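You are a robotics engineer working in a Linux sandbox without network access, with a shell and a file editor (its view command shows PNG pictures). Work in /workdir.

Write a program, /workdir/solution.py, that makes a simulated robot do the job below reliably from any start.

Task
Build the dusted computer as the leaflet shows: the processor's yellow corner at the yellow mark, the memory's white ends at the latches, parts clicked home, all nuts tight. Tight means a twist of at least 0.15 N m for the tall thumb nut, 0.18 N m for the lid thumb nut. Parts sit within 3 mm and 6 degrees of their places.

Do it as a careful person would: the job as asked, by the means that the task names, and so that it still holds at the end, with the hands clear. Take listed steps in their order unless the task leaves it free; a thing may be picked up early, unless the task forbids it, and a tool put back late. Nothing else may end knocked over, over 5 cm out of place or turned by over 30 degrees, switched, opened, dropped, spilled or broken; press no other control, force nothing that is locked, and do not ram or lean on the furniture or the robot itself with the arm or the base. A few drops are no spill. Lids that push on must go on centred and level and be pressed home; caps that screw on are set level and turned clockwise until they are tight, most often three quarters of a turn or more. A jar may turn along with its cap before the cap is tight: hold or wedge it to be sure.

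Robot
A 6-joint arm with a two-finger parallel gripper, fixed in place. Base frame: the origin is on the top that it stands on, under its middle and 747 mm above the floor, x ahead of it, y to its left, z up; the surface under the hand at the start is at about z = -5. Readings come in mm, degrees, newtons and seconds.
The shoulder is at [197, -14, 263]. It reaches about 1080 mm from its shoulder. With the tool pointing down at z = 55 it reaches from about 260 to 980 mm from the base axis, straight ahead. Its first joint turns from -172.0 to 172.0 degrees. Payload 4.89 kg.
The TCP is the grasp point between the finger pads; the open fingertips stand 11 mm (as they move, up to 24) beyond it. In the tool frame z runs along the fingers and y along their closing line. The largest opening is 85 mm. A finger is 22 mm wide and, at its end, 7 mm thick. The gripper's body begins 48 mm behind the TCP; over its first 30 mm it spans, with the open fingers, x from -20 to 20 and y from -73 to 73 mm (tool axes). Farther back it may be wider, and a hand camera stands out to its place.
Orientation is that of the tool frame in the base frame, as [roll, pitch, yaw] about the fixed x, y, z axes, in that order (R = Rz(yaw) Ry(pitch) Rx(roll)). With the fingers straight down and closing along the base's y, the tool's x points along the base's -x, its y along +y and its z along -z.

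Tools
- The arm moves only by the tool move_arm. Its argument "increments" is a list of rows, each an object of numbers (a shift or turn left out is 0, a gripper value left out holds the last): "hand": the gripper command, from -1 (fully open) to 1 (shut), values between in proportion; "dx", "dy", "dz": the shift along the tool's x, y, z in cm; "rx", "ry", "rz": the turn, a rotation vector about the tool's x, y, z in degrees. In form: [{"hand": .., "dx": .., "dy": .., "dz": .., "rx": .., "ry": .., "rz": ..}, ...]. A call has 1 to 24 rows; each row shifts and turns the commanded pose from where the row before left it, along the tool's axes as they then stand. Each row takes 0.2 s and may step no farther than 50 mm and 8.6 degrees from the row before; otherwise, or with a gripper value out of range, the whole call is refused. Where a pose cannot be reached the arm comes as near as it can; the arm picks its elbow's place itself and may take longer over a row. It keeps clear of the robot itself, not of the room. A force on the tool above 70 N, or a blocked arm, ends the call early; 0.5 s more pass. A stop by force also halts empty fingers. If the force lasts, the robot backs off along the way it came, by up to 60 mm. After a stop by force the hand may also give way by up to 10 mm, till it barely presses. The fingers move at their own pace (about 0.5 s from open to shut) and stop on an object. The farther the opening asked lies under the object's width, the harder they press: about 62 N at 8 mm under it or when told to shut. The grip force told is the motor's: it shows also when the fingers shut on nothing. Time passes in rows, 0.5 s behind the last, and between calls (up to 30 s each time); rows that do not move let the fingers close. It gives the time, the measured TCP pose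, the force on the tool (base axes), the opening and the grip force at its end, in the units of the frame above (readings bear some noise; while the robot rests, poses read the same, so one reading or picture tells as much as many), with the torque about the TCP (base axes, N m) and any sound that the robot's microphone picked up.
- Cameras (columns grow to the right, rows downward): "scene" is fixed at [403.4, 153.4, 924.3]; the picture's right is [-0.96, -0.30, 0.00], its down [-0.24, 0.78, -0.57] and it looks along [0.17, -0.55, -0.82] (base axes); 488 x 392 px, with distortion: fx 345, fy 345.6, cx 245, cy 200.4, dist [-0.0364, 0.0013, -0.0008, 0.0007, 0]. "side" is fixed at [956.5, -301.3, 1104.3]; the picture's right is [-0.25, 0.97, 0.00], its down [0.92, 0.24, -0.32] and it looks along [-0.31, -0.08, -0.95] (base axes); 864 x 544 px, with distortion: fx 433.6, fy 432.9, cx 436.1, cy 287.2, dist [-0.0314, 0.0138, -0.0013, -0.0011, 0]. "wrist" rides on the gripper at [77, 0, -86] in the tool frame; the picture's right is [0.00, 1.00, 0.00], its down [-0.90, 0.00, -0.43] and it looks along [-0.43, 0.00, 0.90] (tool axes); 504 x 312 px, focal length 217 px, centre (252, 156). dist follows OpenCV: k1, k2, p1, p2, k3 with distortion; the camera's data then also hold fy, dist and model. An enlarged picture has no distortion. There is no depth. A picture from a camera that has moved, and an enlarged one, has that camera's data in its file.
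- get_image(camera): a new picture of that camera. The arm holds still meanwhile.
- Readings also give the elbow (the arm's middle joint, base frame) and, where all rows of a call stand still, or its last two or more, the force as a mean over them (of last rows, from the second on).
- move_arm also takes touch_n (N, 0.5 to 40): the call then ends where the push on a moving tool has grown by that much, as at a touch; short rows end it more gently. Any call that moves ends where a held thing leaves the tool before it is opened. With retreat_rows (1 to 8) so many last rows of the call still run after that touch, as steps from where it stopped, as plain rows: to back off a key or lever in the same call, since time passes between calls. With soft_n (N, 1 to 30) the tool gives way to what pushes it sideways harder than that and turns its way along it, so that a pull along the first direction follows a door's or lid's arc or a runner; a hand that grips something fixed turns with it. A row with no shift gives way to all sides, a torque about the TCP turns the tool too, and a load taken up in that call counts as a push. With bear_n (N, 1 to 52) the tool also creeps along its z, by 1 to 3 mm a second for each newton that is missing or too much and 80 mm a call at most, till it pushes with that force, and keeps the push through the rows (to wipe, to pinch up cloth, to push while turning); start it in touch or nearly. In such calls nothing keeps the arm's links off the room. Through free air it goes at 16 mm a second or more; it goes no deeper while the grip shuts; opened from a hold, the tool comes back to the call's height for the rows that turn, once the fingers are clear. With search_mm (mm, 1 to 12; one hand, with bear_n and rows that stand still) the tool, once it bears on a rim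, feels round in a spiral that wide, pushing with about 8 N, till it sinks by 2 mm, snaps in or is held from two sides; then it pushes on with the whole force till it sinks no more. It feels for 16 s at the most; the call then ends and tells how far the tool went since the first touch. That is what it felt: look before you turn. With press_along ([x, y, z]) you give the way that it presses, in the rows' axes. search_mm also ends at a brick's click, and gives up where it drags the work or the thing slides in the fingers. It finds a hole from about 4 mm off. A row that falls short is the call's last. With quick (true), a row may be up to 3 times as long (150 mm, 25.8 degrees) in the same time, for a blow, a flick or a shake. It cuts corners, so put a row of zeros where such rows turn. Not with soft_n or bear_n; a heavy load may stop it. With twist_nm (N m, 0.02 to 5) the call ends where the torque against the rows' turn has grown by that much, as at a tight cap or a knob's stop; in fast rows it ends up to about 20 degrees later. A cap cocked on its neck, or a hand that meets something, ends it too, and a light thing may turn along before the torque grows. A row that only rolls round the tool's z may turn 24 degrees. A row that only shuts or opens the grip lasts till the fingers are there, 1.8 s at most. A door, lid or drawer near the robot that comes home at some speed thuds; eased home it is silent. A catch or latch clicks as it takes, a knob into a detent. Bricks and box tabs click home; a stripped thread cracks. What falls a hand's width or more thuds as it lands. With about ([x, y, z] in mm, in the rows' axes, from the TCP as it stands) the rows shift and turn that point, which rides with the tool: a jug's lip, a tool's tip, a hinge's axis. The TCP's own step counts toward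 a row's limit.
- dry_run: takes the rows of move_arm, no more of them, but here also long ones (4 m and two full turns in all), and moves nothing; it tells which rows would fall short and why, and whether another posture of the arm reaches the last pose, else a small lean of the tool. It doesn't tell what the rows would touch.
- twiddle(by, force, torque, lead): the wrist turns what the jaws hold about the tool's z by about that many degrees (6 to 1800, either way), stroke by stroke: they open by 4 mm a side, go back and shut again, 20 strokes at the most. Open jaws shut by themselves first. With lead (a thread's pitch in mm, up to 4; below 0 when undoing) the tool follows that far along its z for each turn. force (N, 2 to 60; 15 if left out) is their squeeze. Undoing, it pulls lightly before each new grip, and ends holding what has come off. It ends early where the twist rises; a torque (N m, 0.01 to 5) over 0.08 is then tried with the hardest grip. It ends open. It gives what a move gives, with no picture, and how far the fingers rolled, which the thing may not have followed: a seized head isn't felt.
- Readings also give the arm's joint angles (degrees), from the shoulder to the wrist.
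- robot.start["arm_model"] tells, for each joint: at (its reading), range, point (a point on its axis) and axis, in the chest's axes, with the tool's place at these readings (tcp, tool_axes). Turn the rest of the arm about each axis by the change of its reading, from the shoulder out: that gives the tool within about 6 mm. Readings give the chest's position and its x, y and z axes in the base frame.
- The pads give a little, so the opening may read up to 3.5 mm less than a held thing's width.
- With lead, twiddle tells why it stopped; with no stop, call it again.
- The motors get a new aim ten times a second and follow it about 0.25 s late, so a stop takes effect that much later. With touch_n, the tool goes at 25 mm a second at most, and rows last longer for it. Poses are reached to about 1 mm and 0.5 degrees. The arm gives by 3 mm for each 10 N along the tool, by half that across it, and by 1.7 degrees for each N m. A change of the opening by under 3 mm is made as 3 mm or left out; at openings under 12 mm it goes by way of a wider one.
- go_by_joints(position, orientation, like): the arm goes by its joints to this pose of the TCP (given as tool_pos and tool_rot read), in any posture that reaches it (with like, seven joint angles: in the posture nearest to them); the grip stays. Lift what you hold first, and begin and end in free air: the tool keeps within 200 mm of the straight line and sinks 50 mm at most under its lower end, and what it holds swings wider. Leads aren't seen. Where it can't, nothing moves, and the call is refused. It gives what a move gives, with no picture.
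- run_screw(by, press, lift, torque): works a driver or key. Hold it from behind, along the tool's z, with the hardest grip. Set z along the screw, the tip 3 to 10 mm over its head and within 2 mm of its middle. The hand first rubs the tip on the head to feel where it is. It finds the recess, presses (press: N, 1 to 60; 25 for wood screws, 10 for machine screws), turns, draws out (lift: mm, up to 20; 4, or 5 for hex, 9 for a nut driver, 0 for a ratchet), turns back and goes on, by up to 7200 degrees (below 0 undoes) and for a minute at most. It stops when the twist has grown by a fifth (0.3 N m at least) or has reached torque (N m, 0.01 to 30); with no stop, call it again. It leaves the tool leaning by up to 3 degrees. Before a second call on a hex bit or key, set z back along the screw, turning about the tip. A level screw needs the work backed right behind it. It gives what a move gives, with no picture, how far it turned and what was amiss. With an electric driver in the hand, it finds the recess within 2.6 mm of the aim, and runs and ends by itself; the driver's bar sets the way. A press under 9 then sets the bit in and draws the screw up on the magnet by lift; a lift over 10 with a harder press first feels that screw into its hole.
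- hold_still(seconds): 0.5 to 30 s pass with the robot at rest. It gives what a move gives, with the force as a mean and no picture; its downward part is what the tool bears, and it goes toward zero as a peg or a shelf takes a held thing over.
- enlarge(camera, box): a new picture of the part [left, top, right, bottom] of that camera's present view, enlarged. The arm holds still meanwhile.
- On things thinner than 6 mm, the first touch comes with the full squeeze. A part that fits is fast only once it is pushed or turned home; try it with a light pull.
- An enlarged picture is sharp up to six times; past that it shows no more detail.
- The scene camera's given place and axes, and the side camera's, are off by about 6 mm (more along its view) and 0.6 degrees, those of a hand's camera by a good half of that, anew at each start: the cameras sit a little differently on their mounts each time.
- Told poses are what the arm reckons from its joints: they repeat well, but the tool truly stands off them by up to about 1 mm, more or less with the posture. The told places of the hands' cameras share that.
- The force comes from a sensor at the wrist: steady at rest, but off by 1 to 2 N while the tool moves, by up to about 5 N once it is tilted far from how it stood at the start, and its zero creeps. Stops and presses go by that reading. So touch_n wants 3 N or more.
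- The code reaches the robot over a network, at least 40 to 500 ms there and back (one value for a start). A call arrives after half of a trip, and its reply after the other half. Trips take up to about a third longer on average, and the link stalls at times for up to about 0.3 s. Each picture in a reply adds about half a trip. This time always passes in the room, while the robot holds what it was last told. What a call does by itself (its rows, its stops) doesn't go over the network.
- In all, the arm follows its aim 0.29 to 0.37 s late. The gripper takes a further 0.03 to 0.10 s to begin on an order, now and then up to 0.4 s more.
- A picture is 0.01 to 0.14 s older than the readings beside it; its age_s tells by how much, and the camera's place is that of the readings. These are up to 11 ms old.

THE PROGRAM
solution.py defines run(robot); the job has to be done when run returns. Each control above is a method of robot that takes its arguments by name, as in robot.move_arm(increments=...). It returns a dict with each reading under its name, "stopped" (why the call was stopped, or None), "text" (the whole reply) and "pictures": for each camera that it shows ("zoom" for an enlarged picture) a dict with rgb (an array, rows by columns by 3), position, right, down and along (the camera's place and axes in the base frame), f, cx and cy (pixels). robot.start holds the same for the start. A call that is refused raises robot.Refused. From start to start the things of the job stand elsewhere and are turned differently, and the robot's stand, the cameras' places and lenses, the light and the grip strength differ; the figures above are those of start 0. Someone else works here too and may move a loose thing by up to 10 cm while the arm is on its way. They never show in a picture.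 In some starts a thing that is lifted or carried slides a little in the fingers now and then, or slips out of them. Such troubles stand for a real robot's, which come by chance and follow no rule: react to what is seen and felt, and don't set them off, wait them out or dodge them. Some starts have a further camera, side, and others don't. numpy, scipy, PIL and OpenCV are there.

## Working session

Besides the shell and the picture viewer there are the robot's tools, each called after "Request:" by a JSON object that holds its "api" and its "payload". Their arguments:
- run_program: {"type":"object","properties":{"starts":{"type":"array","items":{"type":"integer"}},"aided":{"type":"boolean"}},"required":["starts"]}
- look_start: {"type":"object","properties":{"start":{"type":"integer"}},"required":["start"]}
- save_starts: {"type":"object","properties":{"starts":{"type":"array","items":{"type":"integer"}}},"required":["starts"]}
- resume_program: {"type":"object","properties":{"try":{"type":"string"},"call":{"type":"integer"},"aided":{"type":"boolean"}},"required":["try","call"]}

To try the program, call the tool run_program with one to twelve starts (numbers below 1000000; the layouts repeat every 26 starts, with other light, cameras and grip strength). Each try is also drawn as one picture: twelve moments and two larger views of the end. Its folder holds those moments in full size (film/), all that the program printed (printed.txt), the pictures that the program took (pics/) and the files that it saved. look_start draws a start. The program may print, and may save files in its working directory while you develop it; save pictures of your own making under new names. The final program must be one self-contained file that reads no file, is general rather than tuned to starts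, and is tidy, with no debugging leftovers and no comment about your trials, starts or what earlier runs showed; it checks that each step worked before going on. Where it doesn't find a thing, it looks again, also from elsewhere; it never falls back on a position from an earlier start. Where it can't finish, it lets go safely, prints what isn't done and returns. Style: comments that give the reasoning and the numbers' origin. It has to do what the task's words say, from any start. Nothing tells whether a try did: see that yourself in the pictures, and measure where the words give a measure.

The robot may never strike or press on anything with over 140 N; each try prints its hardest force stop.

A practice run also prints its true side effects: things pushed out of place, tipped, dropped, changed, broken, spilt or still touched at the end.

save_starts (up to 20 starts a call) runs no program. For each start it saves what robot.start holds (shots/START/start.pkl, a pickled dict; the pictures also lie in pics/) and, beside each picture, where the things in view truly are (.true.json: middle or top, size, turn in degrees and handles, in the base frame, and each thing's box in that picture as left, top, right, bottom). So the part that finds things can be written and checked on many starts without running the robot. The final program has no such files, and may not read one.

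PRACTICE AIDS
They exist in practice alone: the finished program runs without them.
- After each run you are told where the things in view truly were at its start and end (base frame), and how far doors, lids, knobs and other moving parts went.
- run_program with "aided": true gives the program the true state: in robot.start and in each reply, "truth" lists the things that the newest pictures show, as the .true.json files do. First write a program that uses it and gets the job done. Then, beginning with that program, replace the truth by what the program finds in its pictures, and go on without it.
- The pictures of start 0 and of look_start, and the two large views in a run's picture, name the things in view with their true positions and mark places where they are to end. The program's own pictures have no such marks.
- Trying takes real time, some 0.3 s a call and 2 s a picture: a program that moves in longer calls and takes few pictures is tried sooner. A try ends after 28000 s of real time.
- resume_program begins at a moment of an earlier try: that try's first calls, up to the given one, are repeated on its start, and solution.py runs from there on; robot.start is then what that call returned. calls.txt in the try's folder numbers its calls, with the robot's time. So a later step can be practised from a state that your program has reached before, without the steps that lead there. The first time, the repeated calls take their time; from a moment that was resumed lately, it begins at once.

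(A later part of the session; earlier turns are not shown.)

```bash
cd /workdir && cat src/75_eyes.py
```

```text
# -------------------------------------------------------------------- eyes

SURE, LIKELY = 0.7, 0.5  # merits of a sighting; look-alikes reach about 0.5
NEAR, FAR = 120, 240  # how far round a place a search goes; someone may move a thing by 100 mm
SURVEY_HEIGHT = 540  # of the camera: the whole mat is in view and the hand is well above the leaflet


class Astray(Trouble):
    """A thing is not where it was thought to be."""

    def __init__(self, thing):
        super().__init__(f"the {thing.name} was not where it should be")
        self.thing = thing


class Eyes:
    """Finding things with the cameras."""

    def __init__(self, bench):
        self.bench, self.arm = bench, bench.arm

    def tool_for(self, eye, heading, lean):
        """The tool pose that puts the camera at a place; at a lean of 25 it looks straight down."""
        return flat(*eye, heading) @ turn(X, 180) @ turn(Y, lean) @ shift(*-self.arm.lens[:3, 3])

    def sightings(self, thing, view, middle, radius, most=6):
        """A thing's fits in a view, as it usually rests on the plane through a middle."""
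        fits = sightings(view, thing.shape, thing.usual, thing.period if thing.usual is UPRIGHT else 360,
                         middle, radius, self.bench.screens(*self.bench.load(thing)), most)
        twins = [t.middle for t in self.bench.parts if t is not thing and t.name == thing.name and not t.missing]
        return [fit for fit in fits if all(norm(apply(fit.T, thing.corners().mean(0)) - twin) > 15 for twin in twins)]

    def surveys(self, places):
        """Panoramas from high above each place, looking four ways."""
        root = self.arm.kinematics.root[:2]
        for place in places:
            way = place[:2] - root
            eye = (*(root + way * np.clip(norm(way), 450, 620) / norm(way)), SURVEY_HEIGHT)
            tools = [self.tool_for(eye, bearing(way) + heading, 20) for heading in (20, 100, 190, 280)]
            tools = [tool for tool in tools if self.bench.is_free(tool)]
            while tools:
                tools.sort(key=self.bench.effort)
                self.bench.travel(tools.pop(0))
                view = self.arm.picture(3, tiles=(3, 3))
                DEV.keep("survey", [view])
                yield view

    def find(self, things, views):
        """Go through views, and add more, till all the things have been seen for sure."""
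        best = {thing: Fit(None, 0, 0) for thing in things}
        for thing in things:
            thing.missing = True
        for view in itertools.chain(list(views), self.surveys(self.lookouts())):
            for thing in things:
                if thing.missing:
                    middle = (*self.bench.frame.T[:2, 3], self.bench.height)
                    best[thing] = best_of([best[thing], *self.sightings(thing, view, middle, 680)])
                    if best[thing].merit > SURE:
                        self.bench.move(thing, best[thing].T)
                        views += [view] * (view not in views)
            if not any(thing.missing for thing in things):
                break
        for thing in things:
            if best[thing].T is not None:  # even a poor sighting tells where to look first
                thing.T, thing.missing = best[thing].T, best[thing].merit < LIKELY
            DEV.seen("find", thing, best[thing])

    def find_frame(self):
        """The fixed cameras tell roughly where the frame is; the hand's camera makes sure."""
        frame, hints = self.bench.frame, []
        middle = (*self.arm.kinematics.root[:2], self.bench.height)
        self.arm.line(shift(z=SURVEY_HEIGHT - 110 - self.arm.tool[2, 3]) @ self.arm.tool)
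        for camera in self.arm.robot.start["pictures"]:
            view = View(self.arm.robot.get_image(camera=camera)["pictures"][camera], Mount())
            hints += self.sightings(frame, view, middle, 950)[:1]
        places = [fit.T[:3, 3] for fit in sorted(hints, key=lambda fit: -fit.merit) if fit.merit > 0.1]
        DEV.log("hints", [(fit.merit, fit.T[:2, 3]) for fit in hints])
        for view in self.surveys(places + [self.arm.tool[:3, 3]]):
            fit = best_of(self.sightings(frame, view, middle, 950))
            if fit.merit > LIKELY - 0.1:
                self.bench.move(frame, fit_edges([view], frame.shape, fit.T, (8, 8, 12, 0.3, 0.3, 2), 4).T)
                self.bench.height = frame.T[2, 3]
                beside = view.project(1.12 * frame.shape.surround["not dark"], frame.T)
                self.arm.mount.mat = np.median(sample(view.rgb, beside), axis=0)
                red, blue, *_ = np.median(sample(view.hues, view.project(frame.shape.spots["dark"], frame.T)), axis=0)
                self.arm.mount.cast = np.float32([red + 0.08, 0, blue - 0.07])  # the base is a slightly bluish grey
                DEV.seen("find", frame, fit)
                return
        raise Trouble("the frame is nowhere to be seen")

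    def circle(self, points):
        """Views of some points from all sides, or as nearly so as the arm gets."""
        bench, middle, views = self.bench, points.mean(0), []
        outward = bearing(middle - self.arm.kinematics.root)
        for heading, lean in ((320, 25), (280, -5), (220, 45), (180, 0), (100, 40), (80, 0), (30, 5)):
            for tip, distance, share in itertools.product((0, -15, 15, -30, -45), (270, 330, 400), (1, 0.5, 0)):
                tool = self.tool_for((0, 0, 0), heading, 15 + share * (lean - 15))
                tool = flat(*middle, outward) @ turn(Y, tip) @ tool
                tool = shift(*-distance * (tool @ self.arm.lens @ turn(X, 8))[:3, 2]) @ tool
                if bench.is_free(tool, 2 * TRAVEL_MARGIN):
                    bench.travel(tool)
                    views.append(self.arm.close_up(points))
                    if bench.held:
                        views[-1].blinds.append((bench.held.shape, self.arm.tool @ bench.in_hand))
                    break
        return views

    def calibrate(self):
        """Fit the camera's mounting error and the frame's pose to views of the frame from all sides."""
        bench, frame = self.bench, self.bench.frame
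        views = self.circle(apply(frame.T, frame.corners(8) * (1, 1, 0.5)))
        fit = fit_edges(views, frame.shape, level(frame.T), (10, 10, 10, 0.05, 0.05, 2), 9, mount=self.arm.mount)
        DEV.keep("calib", views)
        DEV.seen("calib", frame, fit, len(views), to_twist(self.arm.mount.error))
        if fit.support < 0.6 or len(views) < 4:
            raise Trouble("the views of the frame do not agree")
        frame.T, bench.height = level(fit.T), fit.T[2, 3]

    def lookouts(self):
        """Places from above which the table can be searched."""
        T, half = self.bench.mat
        return sorted((apply(T, (*(0.7 * half * corner), 0)) for corner in (*CORNERS, (0, 0))), key=norm)

    def get_bearings(self):
        """Find everything on the table."""
        bench = self.bench
        self.find_frame()
        views = list(self.surveys([bench.frame.T[:3, 3]]))
        self.map_mat(views)
        fixtures = [bench.holder, bench.leaflet]
        self.find(fixtures, views)
        for thing in fixtures:
            if thing.missing:
                raise Trouble(f"the {thing.name} is nowhere to be seen")
        mat, half = bench.mat
        if apply(inv(mat), bench.leaflet.T[:3, 3])[1] < 0:
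            mat = mat @ turn(Z, 180)
        bench.walls.append((wall_shape(), mat @ shift(y=-half[1])))
        self.calibrate()
        self.map_mat(views)
        self.find([bench.holder, *(part for part in bench.parts if part.berth is None)], views)
        for part in bench.parts:
            if part.berth is not None:
                bench.move(part, part.berth.pose)
                part.on, part.doubt = bench.holder, part.play

    def map_mat(self, views):
        """Note the mat's outline: the patch of its colour that lies round the frame."""
        steps = np.arange(-700, 700, 4)
        cells = lattice(steps, steps, (0,)) + self.bench.frame.T[:3, 3]
        is_mat = np.any([view.inside(view.project(cells)) & (view.likeness("mat", cells) > 0.7)
                         for view in views], axis=0)
        grid = cv2.erode(is_mat.reshape(len(steps), -1).astype(np.uint8), np.ones((3, 3)))
        labels = cv2.connectedComponents(grid)[1].ravel()
        beside = labels[self.bench.frame.shape.distance(apply(inv(self.bench.frame.T), cells)) < 20]
        middle, size, heading = cv2.minAreaRect(np.float32(cells[np.isin(labels, beside[beside > 0]), :2]))
        lengthwise = flat(*middle, self.bench.height, heading + 90 * (size[0] < size[1]))
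        self.bench.mat = lengthwise, np.array([max(size), min(size)]) / 2

    def check(self, thing, views):
        """Correct a thing's pose by views from all sides, or note that it is missing."""
        bench, others = self.bench, self.bench.screens(thing)
        doubt = ANYHOW if thing in bench.parts else ON_THE_MAT
        fit = fit_edges(views, thing.shape, thing.T, doubt, 1, others, inv(thing.rest))
        DEV.seen("check", thing, fit)
        if fit.count > len(thing.shape.points) / 2:  # else too little of it shows
            if fit.support < 0.55:
                thing.missing = True
            elif apart(fit.T, thing.T)[0] > 1:
                self.note(thing, fit.T)

    def note(self, thing, T):
        bench = self.bench
        if thing not in bench.parts:
            return bench.move(thing, flat(*T[:2, 3], thing.T[2, 3], bearing(T[:3, 0])))
        # A round part's rests are told with its x upward.
        bench.move(thing, T @ turn(Z, bearing(T[2, :3])) if thing.period == ANY_TURN else T)
        thing.built = thing.built and thing.seat_reached() is not None
        if not thing.built:
            thing.on, thing.doubt = bench.carrier(thing), AS_FOUND

    def take_stock(self, middle, radius, wanted):
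        """Look at a place from all sides: check all that is loose there, and search for what is missing."""
        bench, middle = self.bench, np.array([*middle[:2], self.bench.height])
        views = self.circle(middle + lattice((-radius, radius), (-radius, radius), (0, 30)))
        DEV.keep("stock", views)
        DEV.mark("stock", None)
        loose = [part for part in bench.parts if not (part.built and (part.snaps or part.pitch))]
        near = [thing for thing in (bench.frame, bench.holder, *loose) if thing is not bench.held and (
            thing is wanted or thing.T is not None and norm(thing.middle - middle) < radius + thing.shape.extent + 60)]
        for thing in near:
            if not thing.missing:
                self.check(thing, views)
            if thing.missing:
                hunches = [fit.T for view in views[:3] for fit in self.sightings(thing, view, middle, 1.5 * radius)[:1]]
                if thing in bench.parts:
                    hunches += [shift(z=rise) @ seat.pose for seat in (thing.seat, thing.berth) if seat
                                for rise in {0, seat.catch}]
                others = bench.screens(*bench.load(thing))
                top = max((apply(T, shape.points)[:, 2].max() for shape, T in others if shape.extent < 170), default=0)
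                fit = locate(views, thing, [T for T in (*hunches, thing.T) if T is not None], others, bench,
                             max(top + 10, bench.height + 60))
                DEV.seen("locate", thing, fit)
                if fit.merit > LIKELY:
                    self.note(thing, fit.T)
                elif thing in bench.parts and thing.built:
                    thing.missing = False  # it is seen nowhere else, so it only shows badly

    def seek(self, thing):
        """Search for a missing thing where it was, then in a wider circle, then all over the table."""
        places = [(thing.middle, radius) for radius in (NEAR, FAR)] if thing.T is not None else []
        for middle, radius in places + [(place, FAR) for place in self.lookouts()]:
            if thing.missing:
                self.take_stock(middle, radius, thing)
        if thing.missing:
            raise Hopeless(f"the {thing.name} is nowhere to be seen")

    def frame_on(self, thing, T, margin=10, most_tiles=2):
        return self.arm.close_up(apply(T, thing.corners(margin)), most_tiles)

    def refit(self, thing, views, guess, doubt, pivot=UPRIGHT, more=()):
        """Fit a thing near a guess, and judge the fit by its edges and colours."""
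        others = [*self.bench.screens(thing), *more]
        fit = fit_closely(views, thing.shape, guess, doubt, others, pivot)
        DEV.seen("refit", thing, fit, "by", to_twist(inv(guess @ pivot) @ fit.T @ pivot))
        return fit

    def look_at(self, part, views):
        """Add a view of a lying part to views and correct its pose."""
        bench, holder = self.bench, self.bench.holder
        if part.on is holder and not views:
            fit = self.refit(holder, [self.arm.picture()], holder.T, (4, 4, 0.3, 0.02, 0.02, 2))
            if fit.support < 0.6:
                raise Astray(holder)
            bench.move(holder, fit.T)
        views.append(self.frame_on(part, part.T))
        fit = self.refit(part, views, part.T, part.doubt, inv(part.rest))
        DEV.keep("look", views, [(part, fit.T)], self.bench.screens(part))
        if fit.support < (0.6 if fit.merit > 0.3 else 0.8):
            raise Astray(part)
        part.T = fit.T

    def look_in_hand(self, view):
        """Correct how the held part sits in the hand: it can slide and swivel between the pads.

        One picture tells little of depth, so a slide is believed only if it explains more of the
        edges that run across the picture, since those are the ones that it would move.
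        """
        bench, part = self.bench, self.bench.held
        guess, pads = self.arm.tool @ bench.in_hand, inv(bench.in_hand) @ shift(z=fingertip(self.arm.opening) - 5)

        def crosswise(fit):
            _, pixels, normals = view.outline(part.shape, fit.T, bench.screens())
            contrast = view.edges_near(pixels, normals, max(2.0, 0.5 * view.scale(self.arm.tool[:3, 3])))[1]
            return np.mean([0, *(contrast[abs(normals[:, 1]) > 0.7] > FAINT_EDGE)])

        # It can be cocked between the pads only if they have closed since they took it.
        cocked = 0 if part.pitch else max(0, self.arm.held_width - self.arm.opening - 1)
        kept, *slid = (self.refit(part, [view], guess, (along, 0.3 + cocked, deep, 0.02 + cocked, swivel, 0.2), pads)
                       for along, deep, swivel in ((0.4, 0.03, 0.03), (3, 3, 0.5), (5, 5, 5)))
        best = kept if kept.support > 0.5 else Fit(guess, 0.5, 0)
        for fit in slid:
            if fit.support > best.support and crosswise(fit) > crosswise(best) + 0.1:
                best = fit
        DEV.log("in hand", [kept, *slid, best].index(best))
        bench.in_hand = inv(self.arm.tool) @ best.T

    def look_at_seat(self, seat, span, doubt):
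        """Correct the held part's pose and its seat's from one picture, so that the camera's errors cancel."""
        bench, part, base = self.bench, self.bench.held, seat.base
        around = seat.pose[:3, 3] + lattice((-span, span), (-span, span), (0,))
        view = self.arm.close_up(np.vstack([apply(self.arm.tool @ bench.in_hand, part.corners(5)), around]), 6)
        DEV.keep("seat", [view], [(part, self.arm.tool @ bench.in_hand)])
        self.look_in_hand(view)
        held = (part.shape, self.arm.tool @ bench.in_hand)
        if base is None:
            spots = seat.pose[:3, 3] + lattice(*[np.arange(-20, 21, 4)] * 2, (0,))
            spots = spots[view.sees(spots, Shape(1), UPRIGHT, [held, *bench.screens()])]
            if (view.likeness("mat", spots) < 0.1).sum() > 15:
                raise Trouble("something lies where it was to be put down")
            return
        doubts = (doubt, doubt, 0.2, 0.01, 0.01, doubt / 4)
        fit = self.refit(base, [view], base.T, doubts, shift(*seat.T[:3, 3]), [held])
        DEV.keep("seat", [view], [(part, held[1]), (base, fit.T)], bench.screens(base))
        if fit.count > 80:  # else too little of it shows
            if fit.support > 0.6:
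                bench.move(base, fit.T)
            elif doubt > 1:
                raise Astray(base)

    def is_seated(self, part, seat, short=0.2):
        """Whether a picture shows a part in its seat, the right way round, within half of what is allowed.

        short is how far above its seat it may still be.
        """
        views = [self.frame_on(part, seat.pose, 15, 4)]
        seated, free = (self.refit(part, views, seat.pose, doubt)
                        for doubt in ((0.7, 0.7, short, 0.2, 0.2, 1), (3, 3, 3, 4, 4, 3)))
        DEV.keep("built", views, [(part, seated.T), (part, free.T)])
        miss = to_twist(inv(seat.pose) @ free.T) * (1, 1, 1, 1, 1, part.period != ANY_TURN)
        if free.support > seated.support + 0.06 and (norm(miss[:3]) > 1.3 + short or norm(miss[3:]) > 3):
            return False
        part.T = seated.T
        return seated.support > 0.55 and seated.merit > 0.15
```

```bash
cd /workdir && cat src/80_builder.py
```

```text
# ----------------------------------------------------------------- builder

MOST_TRIES = 12  # at one part, before the job is given up
# Two and a half times the twist asked for, since a reading is off by up to 0.15 N m,
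# and half of what the fingers can bring to bear.
TIGHT = 0.45
STROKE_STEP = 20  # degrees of a row that turns a nut
# Where a part is tried, along and across the pads. The grip fixes it across them, so it is mostly off along them.
ASIDES = ((0, 0), (0, 0), (0.8, 0), (-0.8, 0), (0, 0.6), (0, -0.6), (1.6, 0), (-1.6, 0), (2.4, 0), (-2.4, 0))


class Builder:
    """The steps of the job."""

    def __init__(self, robot):
        self.arm = Arm(robot)
        self.bench = Bench(self.arm)
        self.eyes = Eyes(self.bench)
        self.grip, self.seat = None, None  # how the part in work is held, and where it is going

    def grasp(self, part, grip):
        arm, bench, views = self.arm, self.bench, []

        def goal(rise):
            return shift(z=rise) @ part.lie @ grip.coming

        planned, cost = goal(0), bench.awkwardness(part, goal(0), grip.opening)
        bench.travel(bench.free_above(goal(70)))
        arm.jaws(OPEN)
        self.eyes.look_at(part, views)
        if max(apart(planned, goal(0))) > 2 and bench.awkwardness(part, goal(0), grip.opening) > cost + 60:
            raise Trouble("there is less room beside it than there seemed to be")
        arm.jaws(grip.opening)
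        top, tips = apply(part.T, part.shape.points)[:, 2].max(), apply(goal(0), fingertip(grip.width) * Z)[2]
        above = max(22, top - tips + 8)
        if not arm.line(goal(above), 10, touch_n=6):
            raise Trouble("the hand met something above it")
        self.eyes.look_at(part, views)
        arm.settle(goal(above), 0.5)
        if not arm.line(goal(0), 4, touch_n=5) and apart(arm.tool, goal(0))[0] > 2:
            raise Trouble("the fingers met something beside it")
        arm.settle(goal(0), 0.6, 1)
        DEV.keep("before", [self.arm.picture()], [(part, part.T)])
        if not arm.grip(grip.width):
            raise Astray(part)
        # The jaws bring the part to their middle and square to their pads; the rest of their miss stays.
        miss = to_twist(inv(arm.tool) @ (part.T if part.doubt is AS_FOUND else part.lie) @ grip.coming)
        bench.held, bench.in_hand = part, from_twist(miss * (1, 0, 1, 0, 1, 0)) @ inv(grip.T)
        arm.ease()
        if not arm.rise(25, 5, touch_n=8):
            arm.line(goal(0), 2, touch_n=6)
            self.let_go()
            raise Trouble("it caught on something as it was lifted")
        part.on = None

    def let_go(self):
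        arm, bench = self.arm, self.bench
        arm.ease()
        bench.held.T, bench.held = arm.tool @ bench.in_hand, None
        arm.jaws(self.grip.opening)

    def withdraw(self):
        """Rise from a part and open the jaws wide, out of the camera's way."""
        if not self.arm.rise(50, 8, touch_n=5):
            raise Trouble("the fingers caught on something")
        self.arm.jaws(OPEN)

    def height(self, seat):
        """How far the held part is above a seat."""
        return (self.arm.tool @ self.bench.in_hand - seat.pose)[2, 3]

    def lower(self, seat, snaps=False):
        """Bring the held part down into a seat. Where it sticks, lift it, look again and try a little aside."""
        arm, bench = self.arm, self.bench

        def goal(rise, along=0.0, across=0.0):
            tool = seat.pose @ inv(bench.in_hand)
            return shift(*(rise * Z + along * unit(np.cross(tool[:3, 1], Z)) + across * tool[:3, 1])) @ tool

        bench.travel(bench.free_above(goal(seat.depth + 30)))
        self.eyes.look_at_seat(seat, 90, 2)
        for attempt, aside in enumerate(ASIDES):
            if not arm.line(goal(seat.depth + 5), 5, touch_n=8 if attempt else 4):
                raise Trouble("it met something above its place")
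            if seat.base is not None:
                self.eyes.look_at_seat(seat, 45, 0.5)
                arm.settle(goal(seat.depth + 3, *aside), angle=min(0.3, 30 / bench.held.shape.extent))
            arm.line(goal(-4, *aside), 1, touch_n=3.5)
            allowed = 6 if seat.base is None else seat.catch + min(1.8 + 0.3 * attempt, 3)
            DEV.log("height", attempt, self.height(seat))
            if self.height(seat) < allowed and (not snaps or self.press(seat, attempt > 1)):
                return
            arm.ease()
            if seat.base is None:
                break
        raise Trouble("it does not go into its place")

    def press(self, seat, insist):
        """Press the held part, by steps up to the 45 N that a fit may take and a little more, till it snaps home.

        False if it stands on something and does not sink at all.
        """
        start = self.height(seat)
        for force in (15, 25, 35, 45, 52):
            self.arm.bear(force)
            if self.arm.snapped:
                self.arm.bear(force)
                return True
            if force > 20 and start - self.height(seat) < 0.7 and not insist:
                break
        return start - self.height(seat) > 2.5 or self.height(seat) < 2

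    def press_with_fingertips(self, part, seat):
        """Press home a part that slid in the fingers instead."""
        arm, top = self.arm, part.shape.points[:, 2].max()
        tool = shift(*apply(seat.pose, (0, 0, top + fingertip(0)))) @ pose((seat.pose @ part.grips[0].T)[:3, :3])
        tool = min((tool, tool @ turn(Z, 180)), key=self.bench.effort)
        self.bench.travel(shift(z=50) @ tool)
        arm.jaws(0)
        arm.line(shift(z=-2) @ tool, 3, touch_n=4)
        for force in (25, 40, 52):
            if not arm.snapped:
                arm.bear(force)
        arm.ease()
        self.withdraw()

    def stroke(self, nut):
        """The tool pose at a nut from which the hand can turn farthest, and by how many steps."""
        bench, grip, runs = self.bench, nut.grips[0], [[]]
        tools = [nut.seat.pose @ turn(Z, angle) @ grip.T for angle in range(0, 360, STROKE_STEP)]
        rolls = [(solution[0][6], tool) for tool in tools if (solution := self.arm.kinematics.solve(tool))]
        for roll, tool in sorted(rolls, key=first):
            if abs(roll) < 168 and bench.clearance(tool, grip.opening, bench.obstacles(nut)) > -1:
                runs[-1].append(tool)
            else:
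                runs.append([])
        run = max(runs, key=len)
        if len(run) < 5:
            raise Trouble("there is no room to turn it")
        return run[0], len(run) - 1

    def screw(self, nut, turns=None):
        """Turn a nut down stroke by stroke, by so many turns, or else till it is tight."""
        arm, grip = self.arm, nut.grips[0]
        start, steps = self.stroke(nut)
        left = 360 * (nut.seat.catch / nut.pitch + 3 if turns is None else turns)
        arm.jaws(grip.opening)
        if apart(arm.tool, start)[0] > 8:
            self.bench.travel(start)
        while left > STROKE_STEP:
            back = arm.kinematics.solve(start)[0][6] - arm.reply["joint angles"][6]
            if abs(back) > 10:
                count = int(abs(back) / 23) + 1
                arm.roll(back / count, count, twist_nm=0.3)
            arm.line(start)
            arm.settle(start, 0.6, 0.6)
            zero, begin = arm.twist, arm.reply["joint angles"][6]
            if not arm.grip(grip.width):
                raise Astray(nut)
            end = begin + min(steps * STROKE_STEP, left)
            # Fast while it runs freely, then by small steps with a reading after each.
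            arm.roll(STROKE_STEP, int((end - begin) / STROKE_STEP), bear_n=3, twist_nm=0.3)
            DEV.log("twist", arm.twist - zero, arm.reply["joint angles"][6] - begin)
            while arm.twist - zero < TIGHT and arm.reply["joint angles"][6] < end - 10:
                arm.roll(5, 2)
                DEV.log("twist", arm.twist - zero)
            tight, left = arm.twist - zero >= TIGHT, left - (end - begin)
            arm.jaws(grip.opening)
            if tight:
                return
        if turns is None:
            raise Trouble("it does not get tight")

    def fasten(self, part, seat):
        """Turn or press home a part that has reached its seat; False if it does not sit as it should then."""
        mate = next((other for other in self.bench.parts if other.name == part.name and other.built), None)
        if part.pitch:
            # The first nut of a pair is left 0.8 mm short for now, or it would cock what it holds.
            way = min((part.T - seat.pose)[2, 3], seat.catch) - 0.8
            self.screw(part, None if mate else way / part.pitch)
            self.withdraw()
        if part.snaps and not self.arm.snapped:
            self.press_with_fingertips(part, seat)
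        if part.snaps and self.arm.snapped:
            part.T = seat.pose
        elif not self.eyes.is_seated(part, seat, 2 if part.pitch and not mate else 0.2):
            return False
        if part.pitch and mate:
            for nut in (mate, part):
                self.screw(nut)
                self.withdraw()
        part.built, part.on, self.arm.snapped = True, seat.base, False
        return True

    def deliver(self, part):
        """Take the held part to where it is going."""
        seat = self.seat
        for_good = seat.base is part.seat.base
        self.lower(seat, for_good and part.snaps)
        self.let_go()
        if not (for_good and part.pitch):
            self.withdraw()
        if not for_good:
            part.doubt = ON_THE_MAT if seat.base is None else part.play if part.rest is UPRIGHT else AS_PUT_DOWN
            part.T, part.on = part.lie, seat.base
        elif not self.fasten(part, seat):
            raise Astray(part)

    def put_away(self):
        """Put the held part down in a free place; failing that, let it go where it first touches."""
        arm, bench, part = self.arm, self.bench, self.bench.held
        rest = part.rests[part.rank(self.seat.pose)]
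        for _, _, self.seat in bench.ways_down(part, arm.tool @ bench.in_hand, [(0, self.grip)], rest):
            try:
                return self.deliver(part)
            except Trouble as trouble:
                if isinstance(trouble, Slip) or bench.held is None:
                    raise
                break
        arm.rise(bench.height - arm.tool[2, 3], 4, touch_n=4)
        self.let_go()
        raise Astray(part)

    def advance(self, part):
        """Build a part in, or else bring it one step nearer to that."""
        bench = self.bench
        if bench.held is None:
            seat = part.seat_reached()
            if seat and self.fasten(part, seat):
                return
            way = bench.direct_way(part, part.lie)
            cost, self.grip, self.seat = bench.way_round(part, part.lie) if way is NO_WAY else way
            if self.grip is None:
                raise Trouble("the hand cannot get at it")
            DEV.log("way", cost, self.grip.T, self.seat.T)
            self.arm.snapped = False
            self.grasp(part, self.grip)
        self.deliver(part)

    def take_note(self, trouble):
        """Note what a trouble tells of where things are."""
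        bench = self.bench
        if isinstance(trouble, Slip) and bench.held:
            part, bench.held = bench.held, None
            part.T, part.on, part.missing = self.arm.tool @ bench.in_hand, None, True
        elif isinstance(trouble, Astray):
            trouble.thing.missing = True
        else:
            bench.mishaps.append(self.arm.tool)

    def get_clear(self):
        """Free the fingers of anything but a carried part, and rise into free air."""
        arm, bench = self.arm, self.bench
        arm.ease()
        if bench.held is None and arm.held_width:
            arm.jaws(arm.held_width + 8)
        arm.line(bench.free_above(arm.aim), 8, touch_n=12)
        if bench.held is None and bench.is_free(arm.aim):
            arm.jaws(OPEN)

    def look_again(self, part, place):
        """After a trouble at a place, find out how things stand."""
        needed = (self.bench.frame, self.bench.holder, part.seat.base, part)
        if place is not None and not any(thing.missing for thing in needed):
            self.eyes.take_stock(place, NEAR, None)
        for thing in needed:
            if thing.missing:
                self.eyes.seek(thing)

    def build(self):
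        """Work through the leaflet; after each trouble look how things stand, and go on from there."""
        bench, tries, place, second_try = self.bench, dict.fromkeys(self.bench.parts, 0), None, False
        DEV.restore(self) or self.eyes.get_bearings()
        while part := bench.held or next((part for part in bench.parts if not part.built), None):
            DEV.mark(part.name, self)
            tries[part] += 1
            if tries[part] > MOST_TRIES:
                raise Hopeless(f"the {part.name} could not be built in")
            try:
                if place is not None:
                    self.get_clear()
                self.look_again(part, place)
                second_try = bench.held is not None and not second_try
                if bench.held and not (second_try and self.is_due(part)):
                    self.put_away()
                elif self.is_due(part):
                    self.advance(part)
                place = None
            except Hopeless:
                raise
            except Trouble as trouble:
                print(f"Trouble with the {part.name}: {trouble}.")
                DEV.log("TROUBLE", part.name, trouble)
                self.take_note(trouble)
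                place = self.arm.tool[:3, 3]

    def is_due(self, part):
        return all(earlier.built for earlier in self.bench.parts[:self.bench.parts.index(part)])

    def leave(self):
        """End with empty hands, well above the work."""
        with suppress(Trouble):
            if self.bench.held:
                self.put_away()
        with suppress(Trouble):
            self.bench.held = None
            self.get_clear()
            self.bench.travel(self.bench.free_above(shift(z=60) @ self.arm.aim))


def run(robot):
    builder = Builder(robot)
    try:
        builder.build()
        print("The computer is built.")
    except Trouble as trouble:
        left = ", ".join(part.name for part in builder.bench.parts if not part.built)
        print(f"Stopped, because {trouble}. Not done: {left}.")
    finally:
        builder.leave()
```

```bash
cd /workdir && cat src/60_arm.py src/35_search.py src/10_geometry.py
```

```text
# --------------------------------------------------------------------- arm

class Trouble(Exception):
    """A step did not work."""


class Slip(Trouble):
    """The held thing has left the jaws."""


class Hopeless(Trouble):
    """Trying again would not help."""


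MOST_ROWS, ROW_MM, ROW_DEGREES = 24, 45, 8  # within move_arm's limits
GIVE = np.array([0.15, 0.15, 0.28])  # mm by which the arm yields to each newton, sideways and upward


def straight(start, goal, pace):
    """Poses along a straight line, pace mm apart."""
    distance, angle = apart(start, goal)
    count = int(np.ceil(max(distance / pace, angle / min(ROW_DEGREES, pace / 2)) - 1e-6))
    return [blend(start, goal, (k + 1) / count) for k in range(count)]


class Arm:
    """The robot's controls in terms of poses, and its latest readings."""

    def __init__(self, robot):
        self.robot = robot
        self.kinematics = Kinematics(robot.start)
        self.held_width = 0.0
        self.snapped = False  # stays set from the sound of a part going home till it is cleared
        self.rest()
        self.aim = self.tool  # where the arm is told to be, as far as that is known
        picture = robot.get_image(camera="wrist")["pictures"]["wrist"]
        self.size, self.focal = np.array(picture["rgb"].shape[1::-1]), picture["f"]
        self.told_lens = inv(self.tool) @ camera_pose(picture)
        self.mount = Mount()

    def _note(self, reply):
        self.reply = reply
        self.tool = pose(Rotation.from_euler("xyz", reply["tool_rot"], degrees=True).as_matrix(), reply["tool_pos"])
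        self.opening, self.force = reply["grip_width"], np.array(reply["ft_force"])
        self.stopped, self.twist = reply["stopped"], reply["ft_torque"][2]
        self.snapped |= any(line.startswith("heard") and ("snap" in line or "click" in line)
                            for line in reply["text"].splitlines())

    def call(self, control, **arguments):
        try:
            self._note(getattr(self.robot, control)(**arguments))
        except self.robot.Refused as refusal:
            raise Trouble(f"a move was refused ({refusal})") from None
        DEV.call(self, control, arguments)
        # The jaws may close a little and still hold: on a nut's flats, or on the processor's cap.
        if self.opening < max(self.held_width - 6, self.held_width / 2) and self.held_width:
            self.held_width, self.aim = 0.0, self.tool
            raise Slip("it slipped out of the fingers")

    def rest(self):
        self.call("hold_still", seconds=0.5)

    @property
    def lens(self):
        """The hand camera's true pose in the tool frame."""
        return self.told_lens @ self.mount.error

    def follow(self, poses, **options):
        """Run through poses, one row each; False if the move was stopped or fell short."""
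        while poses:
            poses = straight(self.aim, poses[0], ROW_MM)[:-1] + poses
            leg, poses = [self.aim, *poses[:MOST_ROWS]], poses[MOST_ROWS:]
            steps = [to_twist(inv(a) @ b) * (0.1, 0.1, 0.1, 1, 1, 1) for a, b in itertools.pairwise(leg)]
            rows = [dict(zip(("dx", "dy", "dz", "rx", "ry", "rz"), step.tolist())) for step in steps]
            self.call("move_arm", increments=rows, **options)
            miss = apart(leg[-1], self.tool)[0]
            if self.stopped or miss > 8:
                self.aim = self.tool
                return False
            # A small miss is mostly chance; making up for all of it would only add to the next one.
            self.aim = blend(leg[-1], self.tool, 0.35 if miss < 1.5 else 1)
        return True

    def line(self, goal, pace=20, **options):
        """Go straight to a pose by pace mm a row."""
        return self.follow(straight(self.aim, goal, pace), **options)

    def rise(self, height, pace=20, **options):
        return self.line(shift(z=height) @ self.aim, pace, **options)

    def settle(self, goal, distance=0.35, angle=0.3):
        """Come down on a pose afresh till the miss is small: the arm ignores steps under a millimetre."""
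        force = self.force
        for _ in range(8):
            miss = goal[:3, 3] - self.tool[:3, 3]
            askew = apart(self.tool, goal)[1] > angle
            if norm(miss * (1, 1, 0.5)) < distance and not askew or norm(self.force - force) > 3:
                return
            self.follow([shift(z=2) @ goal @ turn(Z, 1.2 * askew), goal, goal])

    def bear(self, force, **options):
        """Push straight down with a force for a while, yielding to the side load that the arm's bending makes."""
        step = self.tool[:3, :3].T @ (GIVE * self.force * (0.1, 0.1, 0))
        rows = [dict(zip(("dx", "dy", "dz"), step.tolist()))] * (not options) + [{"dz": 0.0}] * 4
        self.call("move_arm", increments=rows, bear_n=force, press_along=(-self.tool[2, :3]).tolist(), **options)
        self.aim = self.tool

    def ease(self):
        """Take the push off, or the bent arm would spring on when the jaws open."""
        for _ in range(4):
            if norm(self.force) > 4.5:
                self.line(shift(*GIVE * self.force) @ self.aim, 3)
                self.aim = self.tool

    def roll(self, step, count, **options):
        """Turn the tool about its own axis, clockwise as seen from above."""
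        self.call("move_arm", increments=[{"rz": float(step)}] * count, **options)
        self.aim = self.tool

    def jaws(self, opening):
        self.held_width = 0.0
        if abs(opening - self.opening) > 1:
            self.call("move_arm", increments=[{"hand": float(np.clip(1 - 2 * opening / OPEN, -1, 1))}])

    def grip(self, width):
        """Shut the jaws on something of a width; if they find something else, open them again and give False."""
        opening = self.opening
        self.jaws(0)
        if -3.5 < self.opening - width < 1.5:
            self.held_width = self.opening
        else:
            self.jaws(opening)
        return self.held_width > 0

    def picture(self, zoom=1, corner=(0, 0), tiles=(1, 1)):
        """A view from the hand's camera, put together from enlarged tiles that begin at a corner."""
        whole = picture = self.robot.get_image(camera="wrist")["pictures"]["wrist"]
        if zoom > 1:
            width, height = self.size
            rgb = np.zeros((tiles[1] * height, tiles[0] * width, 3), np.uint8)
            for i, j in np.ndindex(*tiles):
                box = np.r_[corner, corner] + np.array([i, j, i + 1, j + 1]) * np.r_[self.size, self.size] // zoom
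                tile = self.robot.enlarge(camera="wrist", box=box.tolist())["pictures"]["zoom"]
                # Each tile has its own exposure; the whole picture tells how to even that out.
                gain = whole["rgb"][box[1]:box[3], box[0]:box[2]].mean() / max(tile["rgb"].mean(), 1)
                rgb[j * height:, i * width:][:height, :width] = np.clip(gain * tile["rgb"] + 0.5, 0, 255)
                if i == j == 0:
                    picture = dict(tile, rgb=rgb)
        # The arm still creeps when a move reports, so the picture tells its pose better.
        self.tool = camera_pose(picture) @ inv(self.told_lens)
        return View(picture, self.mount, [(hand_shape(self.opening), self.tool)])

    def close_up(self, points, most_tiles=4):
        """The most enlarged view that shows the points in so many tiles."""
        local = apply(inv(self.tool @ self.lens), points)
        pixels = np.clip(self.size / 2 + self.focal * local[:, :2] / np.maximum(local[:, 2:], 1), 0, self.size)
        for zoom in (6, 4, 3, 2, 1):
            tile = self.size // zoom
            tiles = np.clip(np.ceil(np.ptp(pixels, axis=0) / tile), 1, zoom).astype(int)
            if tiles.prod() <= most_tiles:
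                corner = np.clip((pixels.min(0) + pixels.max(0) - tiles * tile) / 2, 0, self.size - tiles * tile)
                return self.picture(zoom, corner.astype(int), tiles)

# ------------------------------------------------------------------ search
# A part that has fallen may lie any way up on anything. It is found as the pose
# that best covers the colours and edges which the known things leave unexplained.

CELL = 3  # pixels
SHADING = np.float32([0.2, 0.25, 0.5])  # how much a plain surface's hues vary with the light on it
ANYHOW = (4, 4, 4, 8, 8, 8)  # how far a pose from the search may be off


class Clues:
    """What a view tells of where a shape of some colours may be, on a coarse grid of its pixels."""

    def __init__(self, view, colours, others, table):
        self.view, self.eye, self.colours = view, view.camera[:3, 3], colours
        self.size = tuple(view.size[::-1] // CELL)
        self.pixels = CELL * (lattice(*map(range, self.size))[:, ::-1] + 0.5)
        ground = view.on_plane(self.pixels, table.height)
        shares = np.float32([np.zeros(len(ground))] + [
            share for shape, T in [*view.blinds, *others]
            for share in shape.crossings(apply(inv(T), ground), apply(inv(T), self.eye), 0)])
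        self.heights = table.height + shares.max(0) * (self.eye[2] - table.height)  # nothing lower can show
        solids, hues = shares.argmax(0), sample(view.hues, self.pixels)[:, :3]
        known = np.maximum(view.likeness("mat", ground), table.inland(ground) < -35)
        for solid in np.unique(solids[solids > 0]):
            # A solid has the colour that most of its pixels have; its rim may be a cell off.
            near = cv2.dilate(np.uint8(solids == solid).reshape(self.size), np.ones((3, 3))).ravel() > 0
            beyond = (hues[near] - np.median(hues[solids == solid], axis=0)) / SHADING
            known[near] = np.maximum(known[near], np.exp(-(beyond ** 2).sum(1)))
        like = np.array([view.likeness(colour, ground) for colour in colours])
        self.evidence = np.float32((like + like.max(0)) / 2 * (1.3 - known) - 0.3)
        self.edges = self.strange_edges(others)

    def strange_edges(self, others):
        """The edges that belong to no known thing, as complex numbers with twice their angle."""
        slopes = cv2.Sobel(self.view.tones, -1, 0, 1) - 1j * cv2.Sobel(self.view.tones, -1, 1, 0)
        edges = (slopes ** 2).sum(2) / 16
        edges /= abs(edges) + (1.5 * FAINT_EDGE) ** 2
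        edges = cv2.resize(np.dstack([edges.real, edges.imag]), self.size[::-1], interpolation=cv2.INTER_AREA)
        weight = np.ones(self.size, np.float32)
        for shape, T in others:
            _, pixels, normals = self.view.outline(shape, T, others)
            half = normals[:, ::-1] * (1, -1) * shape.spacing * self.view.scale(T[:3, 3]) / 2
            cv2.polylines(weight, list(np.int32(np.stack([pixels - half, pixels + half], 1) // CELL)), False, 0.3, 2)
        return edges * weight[..., None]

    def places(self, count, heights):
        """Points between two heights that the colours suggest."""
        weights = np.maximum(cv2.GaussianBlur(self.evidence.max(0).reshape(self.size), (0, 0), 3).ravel(), 0.03) ** 2
        picked = RANDOM.choice(len(weights), count, p=weights / weights.sum())
        return self.view.on_plane(self.pixels[picked], RANDOM.uniform(*heights, (count, 1)))

    def cells(self, points):
        """The cell of each point, and whether the point can show there."""
        pixels = self.view.project(points)
        inside = self.view.inside(pixels, CELL)
        cells = (pixels // CELL @ (1, self.size[1]) * inside).astype(int)
        return cells, inside & (points[..., 2] > self.heights[cells] - 2)

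    def cover(self, points, normals, colours):
        """The evidence that each row of surface points covers."""
        cells, shows = self.cells(points)
        facing = np.maximum(normals @ unit(self.eye - points[:, 0])[..., None], 0)[..., 0]
        return (self.evidence[colours, cells] * facing * shows).mean(1)

    def trace(self, points, tangents, blur):
        """How well each row of edge points runs along the picture's edges, blurred by so many mm."""
        blur = max(0.8, blur * self.view.focal / self.eye[2] / CELL)
        edges = blur * (cv2.GaussianBlur(self.edges, (0, 0), blur) @ np.complex64([1, 1j])).ravel()
        cells, shows = self.cells(points)
        sight, along = (points - self.eye) @ self.view.camera[:3, :3], tangents @ self.view.camera[:3, :3]
        along = (along - sight * (along / sight)[..., 2:]) @ (1, -1j, 0)
        return (np.clip((edges[cells] * along ** 2).real, 0, 0.4) * shows).mean(1)


def climb(clues, shape, turns, heights, freedom, edge_weight):
    """Likely poses of a shape, best first. They begin with some turns and climb by ever smaller random steps.

    freedom tells which of the three shifts and three turns may change.
    """
    skin, normals = shape.skin(90)
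    colours = np.argmin([norm(skin[:, None] + 4 * normals[:, None] - shape.spots[colour]).min(1)
                         for colour in clues[0].colours], axis=0)
    middle, some = skin.mean(0), RANDOM.permutation(len(shape.points))[:70]
    size, brood = norm(skin - middle).mean(), 30
    places = np.vstack([clue.places(len(turns) // len(clues), heights) for clue in clues])
    for step in np.geomspace(0.6, 0.02, 30):  # radians, and shares of the shape's size
        spread, scores = turns.transpose(0, 2, 1), 0
        faces = places[:, None] + (skin - middle) @ spread, normals @ spread, colours
        edges = places[:, None] + (shape.points[some] - middle) @ spread, shape.tangents[some] @ spread
        for clue in clues:
            scores = scores + clue.cover(*faces) + (edge_weight and edge_weight * clue.trace(*edges, step * size / 4))
        best = brood * np.arange(len(scores) // brood) + scores.reshape(-1, brood).argmax(1)
        poses, brood = [pose(turns[k], places[k]) @ shift(*-middle) for k in sorted(best, key=lambda k: -scores[k])], 8
        steps = RANDOM.normal(0, step, (len(best), brood, 6)) * np.linspace(0, 1, brood)[:, None]
        steps = (steps * freedom * (RANDOM.random(steps.shape) < 0.6)).reshape(-1, 6)
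        places = np.repeat(places[best], brood, 0) + size * steps[:, :3]
        turns = Rotation.from_rotvec(steps[:, 3:]).as_matrix() @ np.repeat(turns[best], brood, 0)
    return poses


def distinct(shape, poses, most):
    """The first poses of a list whose silhouettes differ, as told by the moments of the edge points."""
    chosen = {}
    for k, T in enumerate(poses):
        points = apply(T, shape.points)
        moments = np.r_[points.mean(0), 3 * np.cov(points.T).ravel() / shape.extent]
        if len(chosen) < most and all(norm(moments - other) > 3 * len(chosen) for other in chosen.values()):
            chosen[k] = moments
    return [poses[k] for k in chosen]


def locate(views, thing, hunches, others, table, top):
    """The best fit of a thing that may lie anyhow, up to a height; hunches are poses that are worth a try."""
    shape, centre, size = thing.shape, shift(*thing.corners().mean(0)), np.ptp(thing.corners(), axis=0)
    flips = [centre @ turn(X, over) @ turn(Z, angle) @ inv(centre) for over in (0, 180)
             for angle in range(0, thing.period, 90 if abs(size[0] - size[1]) < 2 else 180)]

    def judged(fit):
        # What floats or sinks into something is less likely, and what is mostly hidden fits by chance more easily.
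        points = apply(fit.T, shape.points)
        gap = min(points[:, 2].min() - table.height, *(s.distance(apply(inv(T), points)).min() for s, T in others))
        fit.merit = (fit.support * min(1, fit.count / len(points) / len(views) / 0.45) ** 0.5
                     * (1 + 2 * colour_score(views, shape, fit.T, others)) / 3 * (1 - min(abs(gap), 4) ** 2 / 120))
        return fit

    def best_from(guesses):
        return best_of(judged(fit_edges(views, shape, guess, ANYHOW, 3, others, centre)) for guess in guesses)

    colours = [colour for colour in shape.spots if not colour.startswith("not")]
    clues, best = [Clues(view, colours, others, table) for view in views], best_from(hunches)
    count = 600 * len(views)
    for tilted, edge_weight in ((0, 1), (1, 0), (1, 1), (1, 3), (1, 0.3)):
        if best.merit > 0.72:
            break
        turns = Rotation.random(count, RANDOM).as_matrix() if tilted else np.array([
            (turn(Z, RANDOM.uniform(0, 360)) @ thing.rests[k // 30 % len(thing.rests)])[:3, :3] for k in range(count)])
        poses = climb(clues, shape, turns, (table.height, top), (1, 1, 1, tilted, tilted, 1), edge_weight)
        fit = best_from(distinct(shape, poses, 8))
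        fit = best_from(fit.T @ flip for flip in flips)
        DEV.log("round", tilted, edge_weight, fit.T, fit.support, fit.merit)
        if fit.merit > best.merit:
            best = best_of([fit, judged(fit_closely(views, shape, fit.T, ANYHOW, others, centre))])
    return best
# ---------------------------------------------------------------- geometry
# Poses are 4x4 matrices; lengths are in mm and angles in degrees.

X, Y, Z = np.eye(3)


def pose(rotation=None, place=(0, 0, 0)):
    out = np.eye(4)
    if rotation is not None:
        out[:3, :3] = rotation
    out[:3, 3] = place
    return out


def shift(x=0.0, y=0.0, z=0.0):
    return pose(None, (x, y, z))


def turn(axis, degrees):
    return pose(cv2.Rodrigues(np.radians(degrees) * np.asarray(axis, float))[0])


def flat(x, y, z, heading):
    return shift(x, y, z) @ turn(Z, heading)


def from_twist(twist):
    """Pose from three shifts and a rotation vector."""
    return shift(*twist[:3]) @ turn(twist[3:], 1)


def to_twist(T):
    return np.r_[T[:3, 3], np.degrees(Rotation.from_matrix(T[:3, :3]).as_rotvec())]


def inv(T):
    return pose(T[:3, :3].T, -T[:3, :3].T @ T[:3, 3])


def apply(T, points):
    return np.asarray(points, float) @ T[:3, :3].T + T[:3, 3]


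def norm(v):
    return np.linalg.norm(v, axis=-1)


def unit(v):
    return v / norm(v)[..., None]


def bearing(v):
    return np.degrees(np.arctan2(v[1], v[0]))


def wrap(degrees, period=360):
    return (degrees + period / 2) % period - period / 2


def angle_between(a, b):
    return np.degrees(np.arctan2(norm(np.cross(a, b)), np.dot(a, b)))


def apart(A, B):
    """Distance and angle between two poses."""
    twist = to_twist(inv(A) @ B)
    return norm(twist[:3]), norm(twist[3:])


def blend(A, B, share):
    return A @ from_twist(share * to_twist(inv(A) @ B))


def level(T):
    """The same place and heading with z straight up."""
    return flat(*T[:3, 3], bearing(T[:3, 0]))


def lattice(*axes):
    return np.stack(np.meshgrid(*axes, indexing="ij"), -1).reshape(-1, len(axes)).astype(float)
```

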